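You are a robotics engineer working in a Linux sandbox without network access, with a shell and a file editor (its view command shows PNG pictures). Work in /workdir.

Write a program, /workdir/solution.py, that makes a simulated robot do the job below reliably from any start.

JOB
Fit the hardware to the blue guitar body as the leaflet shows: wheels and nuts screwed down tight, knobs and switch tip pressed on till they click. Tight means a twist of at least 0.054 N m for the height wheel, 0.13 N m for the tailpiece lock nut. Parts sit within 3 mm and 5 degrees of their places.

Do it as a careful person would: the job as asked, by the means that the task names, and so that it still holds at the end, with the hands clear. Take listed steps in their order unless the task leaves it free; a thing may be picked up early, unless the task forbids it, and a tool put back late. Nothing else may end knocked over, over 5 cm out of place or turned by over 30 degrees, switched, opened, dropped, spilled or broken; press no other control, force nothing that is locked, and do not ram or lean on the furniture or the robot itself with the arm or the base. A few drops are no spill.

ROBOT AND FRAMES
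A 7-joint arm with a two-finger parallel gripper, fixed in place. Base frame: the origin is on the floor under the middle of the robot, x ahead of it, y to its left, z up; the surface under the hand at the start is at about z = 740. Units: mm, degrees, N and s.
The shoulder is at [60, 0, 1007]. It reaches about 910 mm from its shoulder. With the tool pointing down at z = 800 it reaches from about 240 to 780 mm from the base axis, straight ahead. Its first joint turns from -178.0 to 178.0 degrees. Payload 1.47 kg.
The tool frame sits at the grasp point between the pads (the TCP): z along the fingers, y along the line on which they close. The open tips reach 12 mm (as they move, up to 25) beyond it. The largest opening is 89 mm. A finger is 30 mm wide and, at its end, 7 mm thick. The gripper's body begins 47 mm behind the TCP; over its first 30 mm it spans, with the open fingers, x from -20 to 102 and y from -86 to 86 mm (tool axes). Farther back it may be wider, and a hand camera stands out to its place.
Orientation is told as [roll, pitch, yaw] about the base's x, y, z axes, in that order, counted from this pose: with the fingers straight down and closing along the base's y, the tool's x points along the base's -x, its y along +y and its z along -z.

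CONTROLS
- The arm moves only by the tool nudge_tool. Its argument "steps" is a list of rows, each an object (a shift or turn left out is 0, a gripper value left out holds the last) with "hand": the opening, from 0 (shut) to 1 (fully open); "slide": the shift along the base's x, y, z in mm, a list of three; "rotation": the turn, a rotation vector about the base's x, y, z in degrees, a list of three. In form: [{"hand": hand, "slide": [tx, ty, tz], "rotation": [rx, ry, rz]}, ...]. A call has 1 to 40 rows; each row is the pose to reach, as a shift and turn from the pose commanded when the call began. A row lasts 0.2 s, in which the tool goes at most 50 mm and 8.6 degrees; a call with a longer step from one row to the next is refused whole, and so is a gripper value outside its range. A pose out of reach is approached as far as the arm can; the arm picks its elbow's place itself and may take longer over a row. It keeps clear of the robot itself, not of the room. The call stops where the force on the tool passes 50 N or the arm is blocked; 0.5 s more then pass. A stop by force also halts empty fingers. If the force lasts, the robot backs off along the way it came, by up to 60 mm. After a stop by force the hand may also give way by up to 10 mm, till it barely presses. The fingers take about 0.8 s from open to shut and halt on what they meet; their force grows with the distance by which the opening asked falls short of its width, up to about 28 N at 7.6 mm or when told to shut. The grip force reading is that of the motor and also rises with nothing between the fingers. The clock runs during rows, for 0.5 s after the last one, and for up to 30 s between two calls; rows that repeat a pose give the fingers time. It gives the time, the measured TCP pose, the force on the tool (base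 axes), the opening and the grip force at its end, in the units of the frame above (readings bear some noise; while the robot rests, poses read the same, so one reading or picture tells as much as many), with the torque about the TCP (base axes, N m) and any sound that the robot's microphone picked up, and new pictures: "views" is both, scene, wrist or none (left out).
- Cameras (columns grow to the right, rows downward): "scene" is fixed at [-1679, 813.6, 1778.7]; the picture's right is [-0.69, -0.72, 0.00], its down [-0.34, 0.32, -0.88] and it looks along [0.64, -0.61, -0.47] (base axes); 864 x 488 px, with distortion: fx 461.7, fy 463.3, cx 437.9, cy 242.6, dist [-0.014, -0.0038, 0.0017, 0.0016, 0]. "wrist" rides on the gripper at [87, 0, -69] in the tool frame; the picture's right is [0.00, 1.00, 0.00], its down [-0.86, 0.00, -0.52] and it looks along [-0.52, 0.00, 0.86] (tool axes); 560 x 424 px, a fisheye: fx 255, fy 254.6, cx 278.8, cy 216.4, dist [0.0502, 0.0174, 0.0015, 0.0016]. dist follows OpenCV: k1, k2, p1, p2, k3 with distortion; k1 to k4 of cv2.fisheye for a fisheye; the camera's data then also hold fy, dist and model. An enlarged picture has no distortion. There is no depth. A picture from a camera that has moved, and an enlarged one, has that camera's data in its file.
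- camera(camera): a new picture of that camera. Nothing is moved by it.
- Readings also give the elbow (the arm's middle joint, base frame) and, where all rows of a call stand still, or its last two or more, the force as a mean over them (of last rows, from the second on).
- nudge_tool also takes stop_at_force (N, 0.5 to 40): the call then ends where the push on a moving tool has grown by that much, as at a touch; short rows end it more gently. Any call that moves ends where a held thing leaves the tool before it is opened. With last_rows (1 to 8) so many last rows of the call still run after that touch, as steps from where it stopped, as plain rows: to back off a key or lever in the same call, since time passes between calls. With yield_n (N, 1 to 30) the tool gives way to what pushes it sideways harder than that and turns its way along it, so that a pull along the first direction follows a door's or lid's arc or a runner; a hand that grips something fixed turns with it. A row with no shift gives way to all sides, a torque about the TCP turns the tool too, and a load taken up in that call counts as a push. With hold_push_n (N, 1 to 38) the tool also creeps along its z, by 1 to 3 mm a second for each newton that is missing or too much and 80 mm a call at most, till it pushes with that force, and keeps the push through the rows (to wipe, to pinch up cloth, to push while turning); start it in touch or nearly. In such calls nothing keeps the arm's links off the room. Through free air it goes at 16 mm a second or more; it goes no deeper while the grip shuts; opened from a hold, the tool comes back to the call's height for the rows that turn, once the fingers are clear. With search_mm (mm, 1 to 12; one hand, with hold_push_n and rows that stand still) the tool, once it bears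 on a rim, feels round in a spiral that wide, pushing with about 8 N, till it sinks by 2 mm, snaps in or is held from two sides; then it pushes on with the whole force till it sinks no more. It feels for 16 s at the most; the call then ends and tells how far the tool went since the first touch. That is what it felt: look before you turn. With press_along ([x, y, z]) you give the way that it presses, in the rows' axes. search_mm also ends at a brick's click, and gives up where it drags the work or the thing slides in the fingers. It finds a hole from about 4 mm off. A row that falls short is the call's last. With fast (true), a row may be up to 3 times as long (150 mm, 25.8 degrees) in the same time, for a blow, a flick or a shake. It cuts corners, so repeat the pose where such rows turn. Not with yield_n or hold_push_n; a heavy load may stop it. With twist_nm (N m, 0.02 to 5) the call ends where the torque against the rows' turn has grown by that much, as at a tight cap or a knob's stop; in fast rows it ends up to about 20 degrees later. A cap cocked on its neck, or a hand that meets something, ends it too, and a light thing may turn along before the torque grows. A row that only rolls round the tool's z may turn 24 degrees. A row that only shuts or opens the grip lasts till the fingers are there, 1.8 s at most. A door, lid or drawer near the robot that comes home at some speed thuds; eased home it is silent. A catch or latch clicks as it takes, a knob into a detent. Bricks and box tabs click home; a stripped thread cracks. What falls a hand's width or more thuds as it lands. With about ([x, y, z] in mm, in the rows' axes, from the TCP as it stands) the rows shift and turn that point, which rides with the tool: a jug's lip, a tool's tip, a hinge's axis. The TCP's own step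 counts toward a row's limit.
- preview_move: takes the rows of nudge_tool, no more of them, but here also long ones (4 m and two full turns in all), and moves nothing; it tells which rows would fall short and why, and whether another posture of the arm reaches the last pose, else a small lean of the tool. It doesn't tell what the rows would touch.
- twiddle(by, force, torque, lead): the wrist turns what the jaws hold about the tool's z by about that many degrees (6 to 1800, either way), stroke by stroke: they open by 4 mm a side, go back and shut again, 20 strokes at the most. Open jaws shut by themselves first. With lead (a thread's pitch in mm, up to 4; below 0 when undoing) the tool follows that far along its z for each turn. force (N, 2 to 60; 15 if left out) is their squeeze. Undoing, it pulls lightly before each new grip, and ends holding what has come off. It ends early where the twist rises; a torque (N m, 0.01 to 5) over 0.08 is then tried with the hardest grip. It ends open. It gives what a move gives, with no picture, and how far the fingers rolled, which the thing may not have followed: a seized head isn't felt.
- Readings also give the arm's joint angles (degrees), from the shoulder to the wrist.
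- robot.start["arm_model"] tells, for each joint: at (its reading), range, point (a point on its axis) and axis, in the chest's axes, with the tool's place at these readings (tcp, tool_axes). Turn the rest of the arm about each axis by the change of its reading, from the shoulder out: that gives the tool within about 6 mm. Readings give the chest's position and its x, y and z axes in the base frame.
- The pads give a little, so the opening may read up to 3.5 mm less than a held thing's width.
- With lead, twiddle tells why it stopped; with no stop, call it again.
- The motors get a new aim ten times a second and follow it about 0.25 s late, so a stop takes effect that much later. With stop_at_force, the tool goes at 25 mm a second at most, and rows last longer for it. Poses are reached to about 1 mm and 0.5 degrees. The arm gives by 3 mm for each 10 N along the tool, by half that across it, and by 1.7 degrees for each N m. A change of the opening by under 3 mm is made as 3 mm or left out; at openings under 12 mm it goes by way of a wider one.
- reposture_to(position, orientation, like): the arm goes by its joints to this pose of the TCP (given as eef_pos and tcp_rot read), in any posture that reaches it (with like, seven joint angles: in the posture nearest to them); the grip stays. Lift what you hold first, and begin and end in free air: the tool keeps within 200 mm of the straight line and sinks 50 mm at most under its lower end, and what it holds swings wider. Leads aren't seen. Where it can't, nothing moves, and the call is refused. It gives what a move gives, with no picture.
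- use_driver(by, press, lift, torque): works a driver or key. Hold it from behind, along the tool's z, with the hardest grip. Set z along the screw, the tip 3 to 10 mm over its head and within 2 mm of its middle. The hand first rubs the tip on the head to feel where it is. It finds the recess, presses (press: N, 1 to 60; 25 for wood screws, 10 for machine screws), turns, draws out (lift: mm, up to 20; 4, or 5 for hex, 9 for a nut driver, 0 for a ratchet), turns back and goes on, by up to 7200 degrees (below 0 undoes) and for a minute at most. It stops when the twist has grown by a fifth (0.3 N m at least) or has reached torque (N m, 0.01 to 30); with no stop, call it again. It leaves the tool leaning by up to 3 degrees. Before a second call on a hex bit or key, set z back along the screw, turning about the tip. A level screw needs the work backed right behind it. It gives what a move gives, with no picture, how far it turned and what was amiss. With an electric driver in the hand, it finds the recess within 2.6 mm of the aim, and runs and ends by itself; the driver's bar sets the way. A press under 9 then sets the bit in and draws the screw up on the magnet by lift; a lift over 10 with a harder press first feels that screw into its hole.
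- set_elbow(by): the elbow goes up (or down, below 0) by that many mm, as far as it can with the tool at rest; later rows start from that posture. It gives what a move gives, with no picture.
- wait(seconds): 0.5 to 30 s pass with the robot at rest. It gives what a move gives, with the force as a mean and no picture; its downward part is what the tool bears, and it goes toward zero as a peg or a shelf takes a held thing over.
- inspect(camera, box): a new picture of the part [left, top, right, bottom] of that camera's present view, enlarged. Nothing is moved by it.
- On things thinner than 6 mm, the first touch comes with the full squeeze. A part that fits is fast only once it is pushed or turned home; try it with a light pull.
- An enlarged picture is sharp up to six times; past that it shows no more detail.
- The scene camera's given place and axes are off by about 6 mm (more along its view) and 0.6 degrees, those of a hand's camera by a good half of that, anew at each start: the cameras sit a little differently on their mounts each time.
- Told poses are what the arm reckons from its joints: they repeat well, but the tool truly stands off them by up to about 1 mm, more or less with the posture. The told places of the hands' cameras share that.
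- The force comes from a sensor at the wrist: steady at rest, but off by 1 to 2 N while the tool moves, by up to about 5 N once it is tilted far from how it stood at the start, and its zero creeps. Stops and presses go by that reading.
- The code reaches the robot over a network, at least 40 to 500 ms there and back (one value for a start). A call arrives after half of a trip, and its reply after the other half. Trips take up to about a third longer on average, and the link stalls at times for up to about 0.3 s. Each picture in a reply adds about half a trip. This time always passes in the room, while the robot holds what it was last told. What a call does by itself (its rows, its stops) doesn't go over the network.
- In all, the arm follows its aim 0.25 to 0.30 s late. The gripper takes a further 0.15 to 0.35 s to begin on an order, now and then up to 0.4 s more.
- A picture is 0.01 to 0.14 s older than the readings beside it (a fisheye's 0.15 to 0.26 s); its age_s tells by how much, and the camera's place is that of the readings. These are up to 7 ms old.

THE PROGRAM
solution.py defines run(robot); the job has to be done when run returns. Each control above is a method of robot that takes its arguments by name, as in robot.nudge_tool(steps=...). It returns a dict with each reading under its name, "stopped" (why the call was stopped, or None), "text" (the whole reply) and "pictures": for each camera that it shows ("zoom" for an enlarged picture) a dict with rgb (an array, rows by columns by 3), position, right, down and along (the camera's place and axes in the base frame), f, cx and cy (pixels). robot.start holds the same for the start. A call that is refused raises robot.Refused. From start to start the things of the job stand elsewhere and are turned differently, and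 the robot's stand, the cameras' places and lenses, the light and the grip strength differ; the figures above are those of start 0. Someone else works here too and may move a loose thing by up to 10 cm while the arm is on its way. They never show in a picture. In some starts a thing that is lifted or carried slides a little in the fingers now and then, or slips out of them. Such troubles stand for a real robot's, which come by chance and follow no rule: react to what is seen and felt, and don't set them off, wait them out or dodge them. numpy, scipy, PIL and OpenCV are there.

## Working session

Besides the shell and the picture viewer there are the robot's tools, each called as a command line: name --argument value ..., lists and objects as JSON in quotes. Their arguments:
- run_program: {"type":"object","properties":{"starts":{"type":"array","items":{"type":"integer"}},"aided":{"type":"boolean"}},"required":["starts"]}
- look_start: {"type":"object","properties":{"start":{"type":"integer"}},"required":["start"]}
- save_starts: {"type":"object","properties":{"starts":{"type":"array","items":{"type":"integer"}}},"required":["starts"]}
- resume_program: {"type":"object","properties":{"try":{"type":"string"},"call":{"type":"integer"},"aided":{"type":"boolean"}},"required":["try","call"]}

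Start 0 reads:
time: 0.0
eef_pos: [432.2, 313.6, 1031.1]
tcp_rot: [0.0, 0.0, 0.0]
contact_force: [0.0, 0.0, 0.0]
wrist_torque: [0.0, 0.0, 0.0]
gripper_width: 88.7
finger_force: 0.0
joint angles: [38.3, 1.5, 1.8, 104.6, 0.0, 74.0, -139.8]
elbow: [106.1, 38.9, 1299.2]
chest position: [0.1, -0.0, 1006.9]
chest axes: [[1.0, 0.0, 0.0], [0.0, 1.0, 0.0], [0.0, 0.0, 1.0]]
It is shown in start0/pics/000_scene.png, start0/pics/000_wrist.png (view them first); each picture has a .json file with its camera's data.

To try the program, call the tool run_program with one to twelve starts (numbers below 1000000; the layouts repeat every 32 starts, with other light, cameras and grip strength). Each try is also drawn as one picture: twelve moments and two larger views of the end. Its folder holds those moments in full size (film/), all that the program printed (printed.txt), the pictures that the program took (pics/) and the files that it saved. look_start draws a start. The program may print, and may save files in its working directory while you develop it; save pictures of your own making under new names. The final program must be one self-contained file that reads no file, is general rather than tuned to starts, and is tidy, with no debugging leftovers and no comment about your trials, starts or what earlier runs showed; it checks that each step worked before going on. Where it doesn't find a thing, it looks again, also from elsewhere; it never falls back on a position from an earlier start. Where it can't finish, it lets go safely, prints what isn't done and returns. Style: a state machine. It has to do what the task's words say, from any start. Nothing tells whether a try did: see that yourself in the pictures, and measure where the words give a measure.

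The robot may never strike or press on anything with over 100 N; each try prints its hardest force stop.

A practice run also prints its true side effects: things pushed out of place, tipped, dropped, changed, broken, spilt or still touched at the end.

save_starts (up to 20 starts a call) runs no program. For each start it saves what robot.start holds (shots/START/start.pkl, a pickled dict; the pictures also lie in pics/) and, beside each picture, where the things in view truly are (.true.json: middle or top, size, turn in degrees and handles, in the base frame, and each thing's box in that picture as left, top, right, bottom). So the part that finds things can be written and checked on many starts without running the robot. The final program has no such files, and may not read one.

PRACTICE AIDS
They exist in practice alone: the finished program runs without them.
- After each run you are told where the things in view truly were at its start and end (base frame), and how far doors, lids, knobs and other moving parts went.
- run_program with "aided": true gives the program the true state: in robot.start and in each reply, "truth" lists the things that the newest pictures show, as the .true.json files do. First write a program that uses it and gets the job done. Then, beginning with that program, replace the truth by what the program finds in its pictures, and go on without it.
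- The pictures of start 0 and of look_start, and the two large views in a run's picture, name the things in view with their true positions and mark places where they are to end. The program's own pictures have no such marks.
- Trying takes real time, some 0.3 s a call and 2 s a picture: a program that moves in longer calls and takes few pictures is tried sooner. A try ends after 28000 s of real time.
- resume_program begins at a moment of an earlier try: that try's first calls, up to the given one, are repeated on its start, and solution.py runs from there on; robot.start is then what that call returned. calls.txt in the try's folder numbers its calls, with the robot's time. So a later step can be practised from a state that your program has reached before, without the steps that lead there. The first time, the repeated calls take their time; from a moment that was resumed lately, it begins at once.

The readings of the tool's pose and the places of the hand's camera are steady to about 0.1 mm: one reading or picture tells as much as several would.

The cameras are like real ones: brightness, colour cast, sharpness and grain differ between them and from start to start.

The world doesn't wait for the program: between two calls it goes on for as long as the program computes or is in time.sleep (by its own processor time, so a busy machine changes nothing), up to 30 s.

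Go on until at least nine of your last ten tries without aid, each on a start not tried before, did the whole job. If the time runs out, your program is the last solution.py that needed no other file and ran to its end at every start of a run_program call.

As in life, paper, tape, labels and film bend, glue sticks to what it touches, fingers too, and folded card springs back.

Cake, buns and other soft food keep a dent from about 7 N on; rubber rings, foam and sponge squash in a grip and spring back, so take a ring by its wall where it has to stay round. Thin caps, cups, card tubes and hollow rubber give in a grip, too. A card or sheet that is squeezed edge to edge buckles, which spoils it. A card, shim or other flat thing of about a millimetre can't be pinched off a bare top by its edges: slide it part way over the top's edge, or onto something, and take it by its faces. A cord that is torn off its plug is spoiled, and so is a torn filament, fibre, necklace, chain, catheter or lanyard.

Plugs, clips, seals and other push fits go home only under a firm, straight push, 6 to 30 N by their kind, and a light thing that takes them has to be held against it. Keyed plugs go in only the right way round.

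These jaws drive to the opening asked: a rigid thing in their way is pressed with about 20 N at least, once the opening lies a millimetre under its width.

```bash
cd /workdir; ls -laR . | head -50; cat start0/pics/*.json; nproc; free -g; python3 -V
```

```text
.:
total 16
drwxr-xr-x  4 agent agent 4096 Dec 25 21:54 .
drwxr-xr-x 22 root  root  4096 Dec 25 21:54 ..
drwxr-xr-x  2 agent agent 4096 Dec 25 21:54 pics
drwxr-xr-x  3 agent agent 4096 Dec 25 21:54 start0

./pics:
total 8
drwxr-xr-x 2 agent agent 4096 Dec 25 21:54 .
drwxr-xr-x 4 agent agent 4096 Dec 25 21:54 ..

./start0:
total 12
drwxr-xr-x 3 agent agent 4096 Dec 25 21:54 .
drwxr-xr-x 4 agent agent 4096 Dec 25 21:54 ..
drwxr-xr-x 2 agent agent 4096 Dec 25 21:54 pics

./start0/pics:
total 932
drwxr-xr-x 2 agent agent   4096 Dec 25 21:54 .
drwxr-xr-x 3 agent agent   4096 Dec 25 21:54 ..
-rw-r--r-- 1 agent agent    276 Jan  1  1970 000_scene.json
-rw-r--r-- 1 agent agent 590953 Jan  1  1970 000_scene.png
-rw-r--r-- 1 agent agent    266 Jan  1  1970 000_wrist.json
-rw-r--r-- 1 agent agent 342846 Jan  1  1970 000_wrist.png
{"position": [-1679.0, 813.6, 1778.7], "right": [-0.6916, -0.7223, 0.0], "down": [-0.3366, 0.3222, -0.8848], "along": [0.6391, -0.6119, -0.466], "f": 461.7, "cx": 437.9, "cy": 242.6, "fy": 463.3, "dist": [-0.014, -0.0038, 0.0017, 0.0016, 0], "model": "radial", "age_s": 0.091}{"position": [346.2, 314.6, 1099.7], "right": [0.0003, 1.0, 0.0002], "down": [0.8563, -0.0004, 0.5164], "along": [0.5164, -0.0, -0.8563], "f": 255.0, "cx": 278.8, "cy": 216.4, "fy": 254.6, "dist": [0.0502, 0.0174, 0.0015, 0.0016], "model": "fisheye", "age_s": 0.244}2
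               total        used        free      shared  buff/cache   available
Mem:               3           0           3           0           0           3
Swap:              0           0           0
Python 3.13.15
```

View /workdir/start0/pics/000_scene.png

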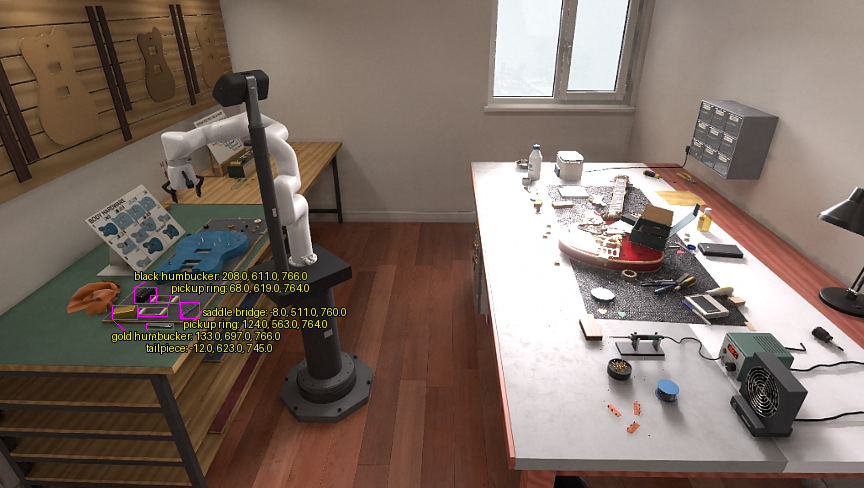

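View /workdir/start0/pics/000_wrist.png

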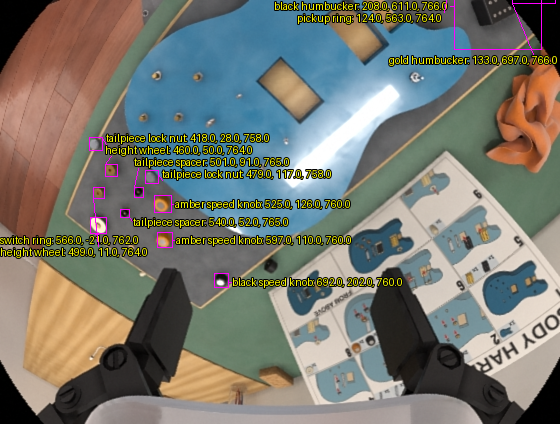

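save_starts --starts '[0,1,2,3,4,5,6,7,8,9,10,11,12,13,14,15]'

```text
shots/0: start.pkl, pics/000_scene.true.json, pics/000_wrist.true.json
shots/1: start.pkl, pics/000_scene.true.json, pics/000_wrist.true.json
shots/2: start.pkl, pics/000_scene.true.json, pics/000_wrist.true.json
shots/3: start.pkl, pics/000_scene.true.json, pics/000_wrist.true.json
shots/4: start.pkl, pics/000_scene.true.json, pics/000_wrist.true.json
shots/5: start.pkl, pics/000_scene.true.json, pics/000_wrist.true.json
shots/6: start.pkl, pics/000_scene.true.json, pics/000_wrist.true.json
shots/7: start.pkl, pics/000_scene.true.json, pics/000_wrist.true.json
shots/8: start.pkl, pics/000_scene.true.json, pics/000_wrist.true.json
shots/9: start.pkl, pics/000_scene.true.json, pics/000_wrist.true.json
shots/10: start.pkl, pics/000_scene.true.json, pics/000_wrist.true.json
shots/11: start.pkl, pics/000_scene.true.json, pics/000_wrist.true.json
shots/12: start.pkl, pics/000_scene.true.json, pics/000_wrist.true.json
shots/13: start.pkl, pics/000_scene.true.json, pics/000_wrist.true.json
shots/14: start.pkl, pics/000_scene.true.json, pics/000_wrist.true.json
shots/15: start.pkl, pics/000_scene.true.json, pics/000_wrist.true.json
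```

look_start --start 1

```text
time: 0.0
eef_pos: [383.8, 36.3, 1071.1]
tcp_rot: [0.0, 0.0, 0.0]
contact_force: [0.0, 0.0, 0.0]
wrist_torque: [0.0, 0.0, 0.0]
gripper_width: 89.0
finger_force: 0.1
joint angles: [79.5, -52.7, -45.0, 124.7, -34.5, 96.8, -136.3]
elbow: [57.9, -214.0, 1214.0]
chest position: [0.0, -0.1, 1007.0]
chest axes: [[1.0, 0.0, 0.0], [0.0, 1.0, 0.0], [0.0, 0.0, 1.0]]
pictures: runs/002_start1/pics/000_scene.png, runs/002_start1/pics/000_wrist.png
```

```bash
cd /workdir; ls shots/0/pics; python3 -c "
import json,pickle
for c in ['scene','wrist']:
    d=json.load(open(f'shots/0/pics/000_{c}.true.json'))
    print(c, type(d))
    for t in (d if isinstance(d,list) else d.items()): print(t)
s=pickle.load(open('shots/0/start.pkl','rb'))
for k,v in s.items():
    if k!='pictures': print(k, v)
for k,v in s['pictures'].items(): print(k, {a:(b if a!='rgb' else b.shape) for a,b in v.items()})
"; pip list 2>/dev/null
```

```text
000_scene.json
000_scene.png
000_scene.true.json
000_wrist.json
000_wrist.png
000_wrist.true.json
scene <class 'dict'>
('time_s', 0.0)
('things', [{'name': 'gold humbucker', 'centre': [133.0, 697.0, 766.0], 'size': [38.0, 70.0, 27.0], 'yaw': -25.0, 'tilt': 0, 'foot_top_z': [753.0, 780.0], 'box': [112, 305, 137, 319]}, {'name': 'pickup ring', 'centre': [68.0, 619.0, 764.0], 'size': [46.0, 91.0, 7.0], 'yaw': -45.0, 'tilt': 0, 'foot_top_z': [761.0, 768.0], 'box': [138, 307, 167, 316]}, {'name': 'black humbucker', 'centre': [208.0, 611.0, 766.0], 'size': [38.0, 70.0, 27.0], 'yaw': -146.0, 'tilt': 0, 'foot_top_z': [753.0, 780.0], 'box': [134, 287, 156, 303]}, {'name': 'pickup ring', 'centre': [124.0, 563.0, 764.0], 'size': [46.0, 91.0, 7.0], 'yaw': -45.0, 'tilt': 0, 'foot_top_z': [761.0, 768.0], 'box': [150, 295, 179, 303]}, {'name': 'saddle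 bridge', 'centre': [-8.0, 511.0, 760.0], 'size': [13.0, 86.0, 14.0], 'yaw': -154.0, 'tilt': 0, 'foot_top_z': [753.0, 766.0], 'box': [180, 302, 199, 318]}, {'name': 'tailpiece', 'centre': [-12.0, 623.0, 745.0], 'size': [18.0, 100.0, 11.0], 'yaw': -49.0, 'tilt': 0, 'foot_top_z': [740.0, 751.0], 'box': [146, 323, 173, 329]}, {'name': 'tailpiece spacer', 'centre': [501.0, 91.0, 765.0], 'size': [13.0, 13.0, 8.0], 'yaw': -45.0, 'tilt': 0, 'foot_top_z': [761.0, 769.0]}, {'name': 'tailpiece spacer', 'centre': [540.0, 52.0, 765.0], 'size': [13.0, 13.0, 8.0], 'yaw': -45.0, 'tilt': 0, 'foot_top_z': [761.0, 769.0]}, {'name': 'switch ring', 'centre': [566.0, -21.0, 762.0], 'size': [34.0, 34.0, 2.0], 'yaw': -45.0, 'tilt': 0, 'foot_top_z': [761.0, 763.0]}, {'name': 'height wheel', 'centre': [460.0, 50.0, 764.0], 'size': [18.0, 18.0, 7.0], 'yaw': -45.0, 'tilt': 0, 'foot_top_z': [761.0, 768.0]}, {'name': 'tailpiece lock nut', 'centre': [418.0, 28.0, 758.0], 'size': [17.0, 17.0, 11.0], 'yaw': -140.0, 'tilt': 0, 'foot_top_z': [753.0, 764.0]}, {'name': 'height wheel', 'centre': [499.0, 11.0, 764.0], 'size': [18.0, 18.0, 7.0], 'yaw': -45.0, 'tilt': 0, 'foot_top_z': [761.0, 768.0]}, {'name': 'tailpiece lock nut', 'centre': [479.0, 117.0, 758.0], 'size': [17.0, 17.0, 11.0], 'yaw': 162.0, 'tilt': 0, 'foot_top_z': [753.0, 764.0]}, {'name': 'amber speed knob', 'centre': [597.0, 110.0, 760.0], 'size': [25.0, 25.0, 14.0], 'yaw': -177.0, 'tilt': 0, 'foot_top_z': [753.0, 767.0]}, {'name': 'amber speed knob', 'centre': [525.0, 126.0, 760.0], 'size': [25.0, 25.0, 14.0], 'yaw': 133.0, 'tilt': 0, 'foot_top_z': [753.0, 767.0]}, {'name': 'black speed knob', 'centre': [692.0, 202.0, 760.0], 'size': [25.0, 25.0, 14.0], 'yaw': -43.0, 'tilt': 0, 'foot_top_z': [753.0, 767.0]}])
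wrist <class 'dict'>
('time_s', 0.0)
('things', [{'name': 'gold humbucker', 'centre': [133.0, 697.0, 766.0], 'size': [38.0, 70.0, 27.0], 'yaw': -25.0, 'tilt': 0, 'foot_top_z': [753.0, 780.0], 'box': [512, -51, 555, 3]}, {'name': 'pickup ring', 'centre': [68.0, 619.0, 764.0], 'size': [46.0, 91.0, 7.0], 'yaw': -45.0, 'tilt': 0, 'foot_top_z': [761.0, 768.0]}, {'name': 'black humbucker', 'centre': [208.0, 611.0, 766.0], 'size': [38.0, 70.0, 27.0], 'yaw': -146.0, 'tilt': 0, 'foot_top_z': [753.0, 780.0], 'box': [454, -41, 541, 49]}, {'name': 'pickup ring', 'centre': [124.0, 563.0, 764.0], 'size': [46.0, 91.0, 7.0], 'yaw': -45.0, 'tilt': 0, 'foot_top_z': [761.0, 768.0], 'box': [448, -76, 517, -12]}, {'name': 'saddle bridge', 'centre': [-8.0, 511.0, 760.0], 'size': [13.0, 86.0, 14.0], 'yaw': -154.0, 'tilt': 0, 'foot_top_z': [753.0, 766.0]}, {'name': 'tailpiece', 'centre': [-12.0, 623.0, 745.0], 'size': [18.0, 100.0, 11.0], 'yaw': -49.0, 'tilt': 0, 'foot_top_z': [740.0, 751.0]}, {'name': 'tailpiece spacer', 'centre': [501.0, 91.0, 765.0], 'size': [13.0, 13.0, 8.0], 'yaw': -45.0, 'tilt': 0, 'foot_top_z': [761.0, 769.0], 'box': [134, 187, 143, 197]}, {'name': 'tailpiece spacer', 'centre': [540.0, 52.0, 765.0], 'size': [13.0, 13.0, 8.0], 'yaw': -45.0, 'tilt': 0, 'foot_top_z': [761.0, 769.0], 'box': [120, 209, 129, 217]}, {'name': 'switch ring', 'centre': [566.0, -21.0, 762.0], 'size': [34.0, 34.0, 2.0], 'yaw': -45.0, 'tilt': 0, 'foot_top_z': [761.0, 763.0], 'box': [90, 217, 106, 233]}, {'name': 'height wheel', 'centre': [460.0, 50.0, 764.0], 'size': [18.0, 18.0, 7.0], 'yaw': -45.0, 'tilt': 0, 'foot_top_z': [761.0, 768.0], 'box': [105, 164, 117, 176]}, {'name': 'tailpiece lock nut', 'centre': [418.0, 28.0, 758.0], 'size': [17.0, 17.0, 11.0], 'yaw': -140.0, 'tilt': 0, 'foot_top_z': [753.0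, 764.0], 'box': [89, 137, 102, 150]}, {'name': 'height wheel', 'centre': [499.0, 11.0, 764.0], 'size': [18.0, 18.0, 7.0], 'yaw': -45.0, 'tilt': 0, 'foot_top_z': [761.0, 768.0], 'box': [93, 187, 104, 198]}, {'name': 'tailpiece lock nut', 'centre': [479.0, 117.0, 758.0], 'size': [17.0, 17.0, 11.0], 'yaw': 162.0, 'tilt': 0, 'foot_top_z': [753.0, 764.0], 'box': [145, 170, 158, 183]}, {'name': 'amber speed knob', 'centre': [597.0, 110.0, 760.0], 'size': [25.0, 25.0, 14.0], 'yaw': -177.0, 'tilt': 0, 'foot_top_z': [753.0, 767.0], 'box': [157, 232, 172, 247]}, {'name': 'amber speed knob', 'centre': [525.0, 126.0, 760.0], 'size': [25.0, 25.0, 14.0], 'yaw': 133.0, 'tilt': 0, 'foot_top_z': [753.0, 767.0], 'box': [154, 195, 171, 212]}, {'name': 'black speed knob', 'centre': [692.0, 202.0, 760.0], 'size': [25.0, 25.0, 14.0], 'yaw': -43.0, 'tilt': 0, 'foot_top_z': [753.0, 767.0], 'box': [214, 273, 228, 287]}])
stopped None
text time: 0.0
eef_pos: [432.2, 313.6, 1031.1]
tcp_rot: [0.0, 0.0, 0.0]
contact_force: [0.0, 0.0, 0.0]
wrist_torque: [0.0, 0.0, 0.0]
gripper_width: 88.7
finger_force: 0.0
joint angles: [38.3, 1.5, 1.8, 104.6, 0.0, 74.0, -139.8]
elbow: [106.1, 38.9, 1299.2]
chest position: [0.1, -0.0, 1006.9]
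chest axes: [[1.0, 0.0, 0.0], [0.0, 1.0, 0.0], [0.0, 0.0, 1.0]]
time 0.0
eef_pos [432.2, 313.6, 1031.1]
tcp_rot [0.0, 0.0, 0.0]
contact_force [0.0, 0.0, 0.0]
wrist_torque [0.0, 0.0, 0.0]
gripper_width 88.7
finger_force 0.0
joint angles [38.3, 1.5, 1.8, 104.6, 0.0, 74.0, -139.8]
elbow [106.1, 38.9, 1299.2]
chest position [0.1, -0.0, 1006.9]
chest axes [[1.0, 0.0, 0.0], [0.0, 1.0, 0.0], [0.0, 0.0, 1.0]]
arm_model {'at': [38.32, 1.52, 1.83, 104.57, -0.02, 73.95, -139.82], 'range': [[-175.0, 175.0], [-116.0, 118.0], [-175.0, 175.0], [-3.0, 181.0], [-175.0, 175.0], [-95.0, 178.0], [-175.0, 175.0]], 'point': [[60.0, 0.0, 0.0], [60.0, 0.0, 0.0], [66.1, 4.8, 292.9], [106.2, 38.7, 291.5], [374.2, 264.7, 271.1], [374.2, 264.7, 271.1], [432.2, 313.7, 174.0]], 'axis': [[0.0, 0.0, 1.0], [-0.6201, 0.7845, 0.0], [0.0208, 0.0165, 0.9996], [-0.6448, 0.7643, 0.0009], [0.7342, 0.6198, -0.2771], [-0.6449, 0.7642, 0.0004], [-0.0008, -0.0001, -1.0]], 'slides': [False, False, False, False, False, False, False], 'tcp': [432.0, 313.7, 24.2], 'tool_axes': [[-1.0, 0.0003, 0.0008], [0.0003, 1.0, -0.0001], [-0.0008, -0.0001, -1.0]]}
scene {'position': array([-1679. ,   813.6,  1778.7]), 'right': array([-0.6916, -0.7223,  0.    ]), 'down': array([-0.3366,  0.3222, -0.8848]), 'along': array([ 0.6391, -0.6119, -0.466 ]), 'f': 461.7, 'cx': 437.9, 'cy': 242.6, 'fy': 463.3, 'dist': array([-0.014 , -0.0038,  0.0017,  0.0016,  0.    ]), 'model': 'radial', 'age_s': 0.091, 'rgb': (488, 864, 3)}
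wrist {'position': array([ 346.2,  314.6, 1099.7]), 'right': array([3.e-04, 1.e+00, 2.e-04]), 'down': array([ 8.563e-01, -4.000e-04,  5.164e-01]), 'along': array([ 0.5164, -0.    , -0.8563]), 'f': 255.0, 'cx': 278.8, 'cy': 216.4, 'fy': 254.6, 'dist': array([0.0502, 0.0174, 0.0015, 0.0016]), 'model': 'fisheye', 'age_s': 0.244, 'rgb': (424, 560, 3)}
```

View /workdir/runs/002_start1/pics/000_scene.png

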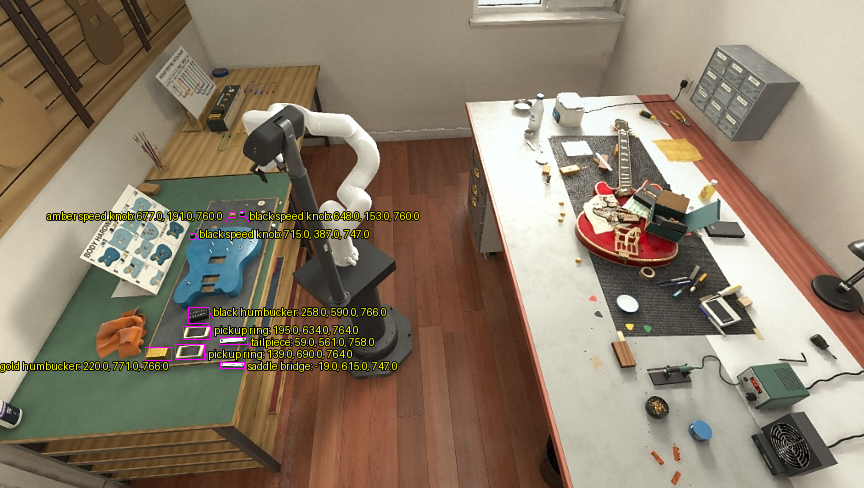

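View /workdir/runs/002_start1/pics/000_wrist.png

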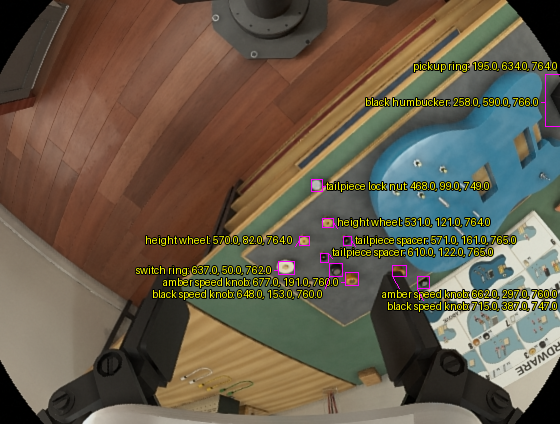

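```bash
cd /workdir; python3 -c "
import json,pickle
import numpy as np
from PIL import Image
W=[];S=[]
for i in range(16):
    s=pickle.load(open(f'shots/{i}/start.pkl','rb'))
    print('==',i,s['eef_pos'],s['tcp_rot'],s['arm_model']['at'], s['arm_model']['point'][0], s['text'].split('chest position')[1].replace('\n',' '))
    th={}
    for c in ['scene','wrist']:
        d=json.load(open(f'shots/{i}/pics/000_{c}.true.json'))
        for t in d['things']: th[(t['name'],tuple(t['centre']))]=t
    for k in sorted(th): 
        t=th[k]; print('   ',t['name'],t['centre'],t['size'],t['yaw'],t['tilt'],t['foot_top_z'])
    W.append(s['pictures']['wrist']['rgb']);S.append(s['pictures']['scene']['rgb'])
    if i==5: break
"
python3 -c "
import pickle,numpy as np
from PIL import Image
W=[];S=[]
for i in range(16):
    s=pickle.load(open(f'/workdir/shots/{i}/start.pkl','rb'))
    W.append(s['pictures']['wrist']['rgb']);S.append(s['pictures']['scene']['rgb'])
    print(i,s['eef_pos'],s['tcp_rot'],s['arm_model']['at'],s['pictures']['scene']['position'],s['pictures']['wrist']['f'],s['pictures']['wrist']['rgb'].shape)
Image.fromarray(np.vstack([np.hstack(W[r*4:r*4+4]) for r in range(4)])).save('/tmp/w.png')
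Image.fromarray(np.vstack([np.hstack(S[r*4:r*4+4]) for r in range(4)])).resize((2304,1301)).save('/tmp/s.png')
"
```

```text
== 0 [432.2, 313.6, 1031.1] [0.0, 0.0, 0.0] [38.32, 1.52, 1.83, 104.57, -0.02, 73.95, -139.82] [60.0, 0.0, 0.0] : [0.1, -0.0, 1006.9] chest axes: [[1.0, 0.0, 0.0], [0.0, 1.0, 0.0], [0.0, 0.0, 1.0]]
    amber speed knob [525.0, 126.0, 760.0] [25.0, 25.0, 14.0] 133.0 0 [753.0, 767.0]
    amber speed knob [597.0, 110.0, 760.0] [25.0, 25.0, 14.0] -177.0 0 [753.0, 767.0]
    black humbucker [208.0, 611.0, 766.0] [38.0, 70.0, 27.0] -146.0 0 [753.0, 780.0]
    black speed knob [692.0, 202.0, 760.0] [25.0, 25.0, 14.0] -43.0 0 [753.0, 767.0]
    gold humbucker [133.0, 697.0, 766.0] [38.0, 70.0, 27.0] -25.0 0 [753.0, 780.0]
    height wheel [460.0, 50.0, 764.0] [18.0, 18.0, 7.0] -45.0 0 [761.0, 768.0]
    height wheel [499.0, 11.0, 764.0] [18.0, 18.0, 7.0] -45.0 0 [761.0, 768.0]
    pickup ring [68.0, 619.0, 764.0] [46.0, 91.0, 7.0] -45.0 0 [761.0, 768.0]
    pickup ring [124.0, 563.0, 764.0] [46.0, 91.0, 7.0] -45.0 0 [761.0, 768.0]
    saddle bridge [-8.0, 511.0, 760.0] [13.0, 86.0, 14.0] -154.0 0 [753.0, 766.0]
    switch ring [566.0, -21.0, 762.0] [34.0, 34.0, 2.0] -45.0 0 [761.0, 763.0]
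    tailpiece [-12.0, 623.0, 745.0] [18.0, 100.0, 11.0] -49.0 0 [740.0, 751.0]
    tailpiece lock nut [418.0, 28.0, 758.0] [17.0, 17.0, 11.0] -140.0 0 [753.0, 764.0]
    tailpiece lock nut [479.0, 117.0, 758.0] [17.0, 17.0, 11.0] 162.0 0 [753.0, 764.0]
    tailpiece spacer [501.0, 91.0, 765.0] [13.0, 13.0, 8.0] -45.0 0 [761.0, 769.0]
    tailpiece spacer [540.0, 52.0, 765.0] [13.0, 13.0, 8.0] -45.0 0 [761.0, 769.0]
== 1 [383.8, 36.3, 1071.1] [0.0, 0.0, 0.0] [79.46, -52.75, -44.97, 124.71, -34.52, 96.81, -136.33] [60.0, 0.0, 0.0] : [0.0, -0.1, 1007.0] chest axes: [[1.0, 0.0, 0.0], [0.0, 1.0, 0.0], [0.0, 0.0, 1.0]]
    amber speed knob [662.0, 297.0, 760.0] [25.0, 25.0, 14.0] -153.0 0 [753.0, 767.0]
    amber speed knob [677.0, 191.0, 760.0] [25.0, 25.0, 14.0] 80.0 0 [753.0, 767.0]
    black humbucker [258.0, 590.0, 766.0] [38.0, 70.0, 27.0] -32.0 0 [753.0, 780.0]
    black speed knob [648.0, 153.0, 760.0] [25.0, 25.0, 14.0] -173.0 0 [753.0, 767.0]
    black speed knob [715.0, 387.0, 747.0] [25.0, 25.0, 14.0] 148.0 0 [740.0, 754.0]
    gold humbucker [220.0, 771.0, 766.0] [38.0, 70.0, 27.0] -45.0 0 [753.0, 780.0]
    height wheel [531.0, 121.0, 764.0] [18.0, 18.0, 7.0] -45.0 0 [761.0, 768.0]
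    height wheel [570.0, 82.0, 764.0] [18.0, 18.0, 7.0] -45.0 0 [761.0, 768.0]
    pickup ring [139.0, 690.0, 764.0] [46.0, 91.0, 7.0] -45.0 0 [761.0, 768.0]
    pickup ring [195.0, 634.0, 764.0] [46.0, 91.0, 7.0] -45.0 0 [761.0, 768.0]
    saddle bridge [-19.0, 615.0, 747.0] [13.0, 86.0, 14.0] 129.0 0 [740.0, 753.0]
    switch ring [637.0, 50.0, 762.0] [34.0, 34.0, 2.0] -45.0 0 [761.0, 763.0]
    tailpiece [59.0, 561.0, 758.0] [18.0, 100.0, 11.0] -45.0 0 [753.0, 764.0]
    tailpiece lock nut [468.0, 99.0, 749.0] [17.0, 17.0, 11.0] -79.0 42 [738.0, 761.0]
    tailpiece spacer [571.0, 161.0, 765.0] [13.0, 13.0, 8.0] -45.0 0 [761.0, 769.0]
    tailpiece spacer [610.0, 122.0, 765.0] [13.0, 13.0, 8.0] -45.0 0 [761.0, 769.0]
== 2 [185.6, 433.2, 1084.6] [0.0, 0.0, 0.0] [72.95, -5.32, 0.85, 103.53, 0.07, 81.8, -106.22] [60.0, 0.0, 0.0] : [0.0, -0.0, 1007.2] chest axes: [[1.0, 0.0, 0.0], [0.0, 1.0, 0.0], [0.0, 0.0, 1.0]]
    amber speed knob [667.0, 435.0, 747.0] [25.0, 25.0, 14.0] 169.0 0 [740.0, 754.0]
    amber speed knob [749.0, 353.0, 747.0] [25.0, 25.0, 14.0] 112.0 0 [740.0, 754.0]
    black humbucker [344.0, 611.0, 766.0] [38.0, 70.0, 27.0] 134.0 0 [753.0, 780.0]
    black speed knob [701.0, 187.0, 760.0] [25.0, 25.0, 14.0] -155.0 0 [753.0, 767.0]
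    black speed knob [705.0, 269.0, 760.0] [25.0, 25.0, 14.0] -102.0 0 [753.0, 767.0]
    body work board [460.0, 368.0, 752.0] [900.0, 350.0, 25.0] -45.0 0 [740.0, 765.0]
    gold humbucker [73.0, 639.0, 763.0] [38.0, 70.0, 27.0] 51.0 16 [740.0, 786.0]
    guitar body [460.0, 367.0, 788.0] [414.0, 310.0, 70.0] -45.0 0 [753.0, 823.0]
    height wheel [566.0, 86.0, 764.0] [18.0, 18.0, 7.0] -45.0 0 [761.0, 768.0]
    height wheel [605.0, 47.0, 764.0] [18.0, 18.0, 7.0] -45.0 0 [761.0, 768.0]
    pickup ring [174.0, 655.0, 764.0] [46.0, 91.0, 7.0] -45.0 0 [761.0, 768.0]
    pickup ring [231.0, 598.0, 764.0] [46.0, 91.0, 7.0] -45.0 0 [761.0, 768.0]
    saddle bridge [45.0, 556.0, 760.0] [13.0, 86.0, 14.0] 121.0 0 [753.0, 766.0]
    switch ring [672.0, 15.0, 762.0] [34.0, 34.0, 2.0] -45.0 0 [761.0, 763.0]
    tailpiece [285.0, 759.0, 758.0] [18.0, 100.0, 11.0] -179.0 0 [753.0, 764.0]
== 3 [375.8, 141.9, 1116.3] [0.0, -0.1, 0.2] [69.47, -30.93, -32.01, 115.68, -15.85, 91.17, -139.23] [60.0, 0.0, 0.0] : [-0.1, 0.1, 1006.9] chest axes: [[1.0, 0.0, 0.0], [0.0, 1.0, 0.0], [0.0, 0.0, 1.0]]
    amber speed knob [300.0, -167.0, 753.0] [25.0, 25.0, 14.0] -153.0 43 [737.0, 769.0]
    amber speed knob [659.0, -306.0, 760.0] [25.0, 25.0, 14.0] -23.0 0 [753.0, 767.0]
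    black humbucker [634.0, 257.0, 766.0] [38.0, 70.0, 27.0] 163.0 0 [753.0, 780.0]
    black speed knob [459.0, -340.0, 760.0] [25.0, 25.0, 14.0] -166.0 0 [753.0, 767.0]
    gold humbucker [624.0, 403.0, 766.0] [38.0, 70.0, 27.0] 117.0 0 [753.0, 780.0]
    height wheel [361.0, -345.0, 764.0] [18.0, 18.0, 7.0] -90.0 0 [761.0, 768.0]
    height wheel [361.0, -290.0, 764.0] [18.0, 18.0, 7.0] -90.0 0 [761.0, 768.0]
    pickup ring [486.0, 310.0, 764.0] [46.0, 91.0, 7.0] -90.0 0 [761.0, 768.0]
    pickup ring [486.0, 390.0, 764.0] [46.0, 91.0, 7.0] -90.0 0 [761.0, 768.0]
    saddle bridge [312.0, 428.0, 760.0] [13.0, 86.0, 14.0] -149.0 0 [753.0, 766.0]
    switch ring [386.0, -415.0, 762.0] [34.0, 34.0, 2.0] -90.0 0 [761.0, 763.0]
    tailpiece [371.0, 320.0, 758.0] [18.0, 100.0, 11.0] -90.0 0 [753.0, 764.0]
    tailpiece lock nut [305.0, -246.0, 748.0] [17.0, 17.0, 11.0] 90.0 90 [737.0, 759.0]
    tailpiece lock nut [615.0, -244.0, 758.0] [17.0, 17.0, 11.0] 93.0 0 [753.0, 764.0]
    tailpiece spacer [418.0, -345.0, 765.0] [13.0, 13.0, 8.0] -90.0 0 [761.0, 769.0]
    tailpiece spacer [418.0, -290.0, 765.0] [13.0, 13.0, 8.0] -90.0 0 [761.0, 769.0]
== 4 [363.0, 144.9, 1080.4] [-0.1, 0.1, -0.1] [56.78, -30.64, -23.12, 123.99, -11.64, 84.81, -142.2] [60.0, 0.0, 0.0] : [0.0, -0.1, 1006.8] chest axes: [[1.0, 0.0, 0.0], [0.0, 1.0, 0.0], [0.0, 0.0, 1.0]]
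    amber speed knob [534.0, -42.0, 753.0] [25.0, 25.0, 14.0] -15.0 39 [737.0, 769.0]
    amber speed knob [689.0, 341.0, 747.0] [25.0, 25.0, 14.0] 153.0 0 [740.0, 754.0]
    black humbucker [339.0, 631.0, 766.0] [38.0, 70.0, 27.0] 89.0 0 [753.0, 780.0]
    black speed knob [645.0, 71.0, 760.0] [25.0, 25.0, 14.0] -47.0 0 [753.0, 767.0]
    black speed knob [663.0, 162.0, 760.0] [25.0, 25.0, 14.0] 53.0 0 [753.0, 767.0]
    gold humbucker [257.0, 690.0, 766.0] [38.0, 70.0, 27.0] -143.0 0 [753.0, 780.0]
    guitar body [460.0, 296.0, 788.0] [414.0, 310.0, 70.0] -45.0 0 [753.0, 823.0]
    height wheel [566.0, 15.0, 764.0] [18.0, 18.0, 7.0] -45.0 0 [761.0, 768.0]
    height wheel [605.0, -24.0, 764.0] [18.0, 18.0, 7.0] -45.0 0 [761.0, 768.0]
    pickup ring [174.0, 584.0, 764.0] [46.0, 91.0, 7.0] -45.0 0 [761.0, 768.0]
    pickup ring [231.0, 527.0, 764.0] [46.0, 91.0, 7.0] -45.0 0 [761.0, 768.0]
    saddle bridge [52.0, 522.0, 760.0] [13.0, 86.0, 14.0] 26.0 0 [753.0, 766.0]
    switch ring [672.0, -56.0, 762.0] [34.0, 34.0, 2.0] -45.0 0 [761.0, 763.0]
    tailpiece [122.0, 437.0, 758.0] [18.0, 100.0, 11.0] -64.0 0 [753.0, 764.0]
    tailpiece lock nut [724.0, 139.0, 758.0] [17.0, 17.0, 11.0] 89.0 0 [753.0, 764.0]
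    tailpiece lock nut [753.0, 278.0, 745.0] [17.0, 17.0, 11.0] -179.0 0 [740.0, 751.0]
== 5 [346.6, 106.0, 1115.7] [0.0, 0.0, -0.1] [69.77, -40.88, -30.93, 120.91, -19.74, 95.34, -136.44] [60.0, 0.0, 0.0] : [0.1, 0.0, 1007.1] chest axes: [[1.0, 0.0, 0.0], [0.0, 1.0, 0.0], [0.0, 0.0, 1.0]]
    amber speed knob [318.0, 108.0, 754.0] [25.0, 25.0, 14.0] 140.0 46 [739.0, 769.0]
    amber speed knob [604.0, 195.0, 760.0] [25.0, 25.0, 14.0] 4.0 0 [753.0, 767.0]
    black humbucker [173.0, 572.0, 766.0] [38.0, 70.0, 27.0] -62.0 0 [753.0, 780.0]
    black speed knob [617.0, 264.0, 760.0] [25.0, 25.0, 14.0] 71.0 0 [753.0, 767.0]
    black speed knob [642.0, 306.0, 754.0] [25.0, 25.0, 14.0] -147.0 43 [739.0, 769.0]
    gold humbucker [180.0, 713.0, 766.0] [38.0, 70.0, 27.0] 12.0 0 [753.0, 780.0]
    height wheel [425.0, 86.0, 764.0] [18.0, 18.0, 7.0] -45.0 0 [761.0, 768.0]
    height wheel [464.0, 47.0, 764.0] [18.0, 18.0, 7.0] -45.0 0 [761.0, 768.0]
    pickup ring [33.0, 655.0, 764.0] [46.0, 91.0, 7.0] -45.0 0 [761.0, 768.0]
    pickup ring [89.0, 598.0, 764.0] [46.0, 91.0, 7.0] -45.0 0 [761.0, 768.0]
    saddle bridge [76.0, 340.0, 747.0] [13.0, 86.0, 14.0] -141.0 0 [740.0, 753.0]
    switch ring [531.0, 15.0, 762.0] [34.0, 34.0, 2.0] -45.0 0 [761.0, 763.0]
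    tailpiece [-43.0, 532.0, 758.0] [18.0, 100.0, 11.0] 92.0 0 [753.0, 764.0]
    tailpiece lock nut [385.0, 38.0, 745.0] [17.0, 17.0, 11.0] -162.0 0 [740.0, 751.0]
    tailpiece lock nut [567.0, 158.0, 758.0] [17.0, 17.0, 11.0] -137.0 0 [753.0, 764.0]
    tailpiece spacer [504.0, 87.0, 765.0] [13.0, 13.0, 8.0] -45.0 0 [761.0, 769.0]
0 [432.2, 313.6, 1031.1] [0.0, 0.0, 0.0] [38.32, 1.52, 1.83, 104.57, -0.02, 73.95, -139.82] [-1679.    813.6  1778.7] 255.0 (424, 560, 3)
1 [383.8, 36.3, 1071.1] [0.0, 0.0, 0.0] [79.46, -52.75, -44.97, 124.71, -34.52, 96.81, -136.33] [-997.8  603.  2122.4] 255.0 (424, 560, 3)
2 [185.6, 433.2, 1084.6] [0.0, 0.0, 0.0] [72.95, -5.32, 0.85, 103.53, 0.07, 81.8, -106.22] [  905.9 -1408.9  2119.4] 255.0 (424, 560, 3)
3 [375.8, 141.9, 1116.3] [0.0, -0.1, 0.2] [69.47, -30.93, -32.01, 115.68, -15.85, 91.17, -139.23] [ -190.8 -1341.2  2325.9] 255.0 (424, 560, 3)
4 [363.0, 144.9, 1080.4] [-0.1, 0.1, -0.1] [56.78, -30.64, -23.12, 123.99, -11.64, 84.81, -142.2] [ 1051.2 -1555.   1888.7] 255.0 (424, 560, 3)
5 [346.6, 106.0, 1115.7] [0.0, 0.0, -0.1] [69.77, -40.88, -30.93, 120.91, -19.74, 95.34, -136.44] [-1214.1   648.1  1937.8] 255.0 (424, 560, 3)
6 [405.8, 222.7, 1032.2] [0.0, 0.0, 0.0] [46.89, -13.41, -12.68, 119.91, -3.05, 73.19, -144.55] [  892.  -1884.9  2302.3] 255.0 (424, 560, 3)
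7 [102.4, 441.9, 1045.9] [0.0, 0.0, 0.0] [83.45, -6.88, 1.02, 111.5, 0.12, 75.39, -95.57] [  812.4 -1426.5  2229.1] 255.0 (424, 560, 3)
8 [229.7, 407.1, 1034.3] [0.1, 0.0, -0.2] [66.47, -7.34, 0.83, 113.89, 0.17, 73.41, -112.59] [  736.3 -1232.2  2328.1] 255.0 (424, 560, 3)
9 [341.8, 283.3, 1110.4] [0.0, 0.0, 0.0] [45.29, -14.66, -0.17, 108.63, -0.04, 86.01, -134.89] [ -337.7 -1461.8  2149. ] 255.0 (424, 560, 3)
10 [381.4, 88.2, 1091.4] [0.0, 0.1, 0.1] [64.89, -36.35, -34.45, 121.86, -19.53, 89.47, -143.86] [ -250.2 -1581.   2008.6] 255.0 (424, 560, 3)
11 [370.5, 125.8, 1112.7] [0.0, 0.0, 0.0] [69.62, -34.18, -32.63, 117.73, -17.62, 91.97, -138.92] [ -225.3 -1571.5  2203.6] 255.0 (424, 560, 3)
12 [412.0, -302.4, 1086.5] [0.0, 0.0, 0.1] [-21.66, -2.94, -18.46, 100.48, -0.91, 82.29, 139.97] [ -764.1 -1562.7  2200.5] 255.0 (424, 560, 3)
13 [469.1, -56.9, 1019.3] [0.1, 0.0, -0.1] [77.07, -43.15, -64.24, 118.74, -38.16, 84.8, -155.28] [-1058.  -1908.5  1490.2] 255.0 (424, 560, 3)
14 [428.9, -165.6, 1104.8] [-0.1, -0.1, 0.2] [-40.64, -14.58, 14.0, 109.05, 3.45, 84.98, 152.46] [ -573.8 -1649.   2177.5] 255.0 (424, 560, 3)
15 [133.7, 466.4, 1087.8] [0.0, 0.0, 0.0] [80.32, -1.17, 0.65, 98.44, 0.03, 82.72, -99.04] [  984.8 -1589.4  1949.5] 255.0 (424, 560, 3)
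```

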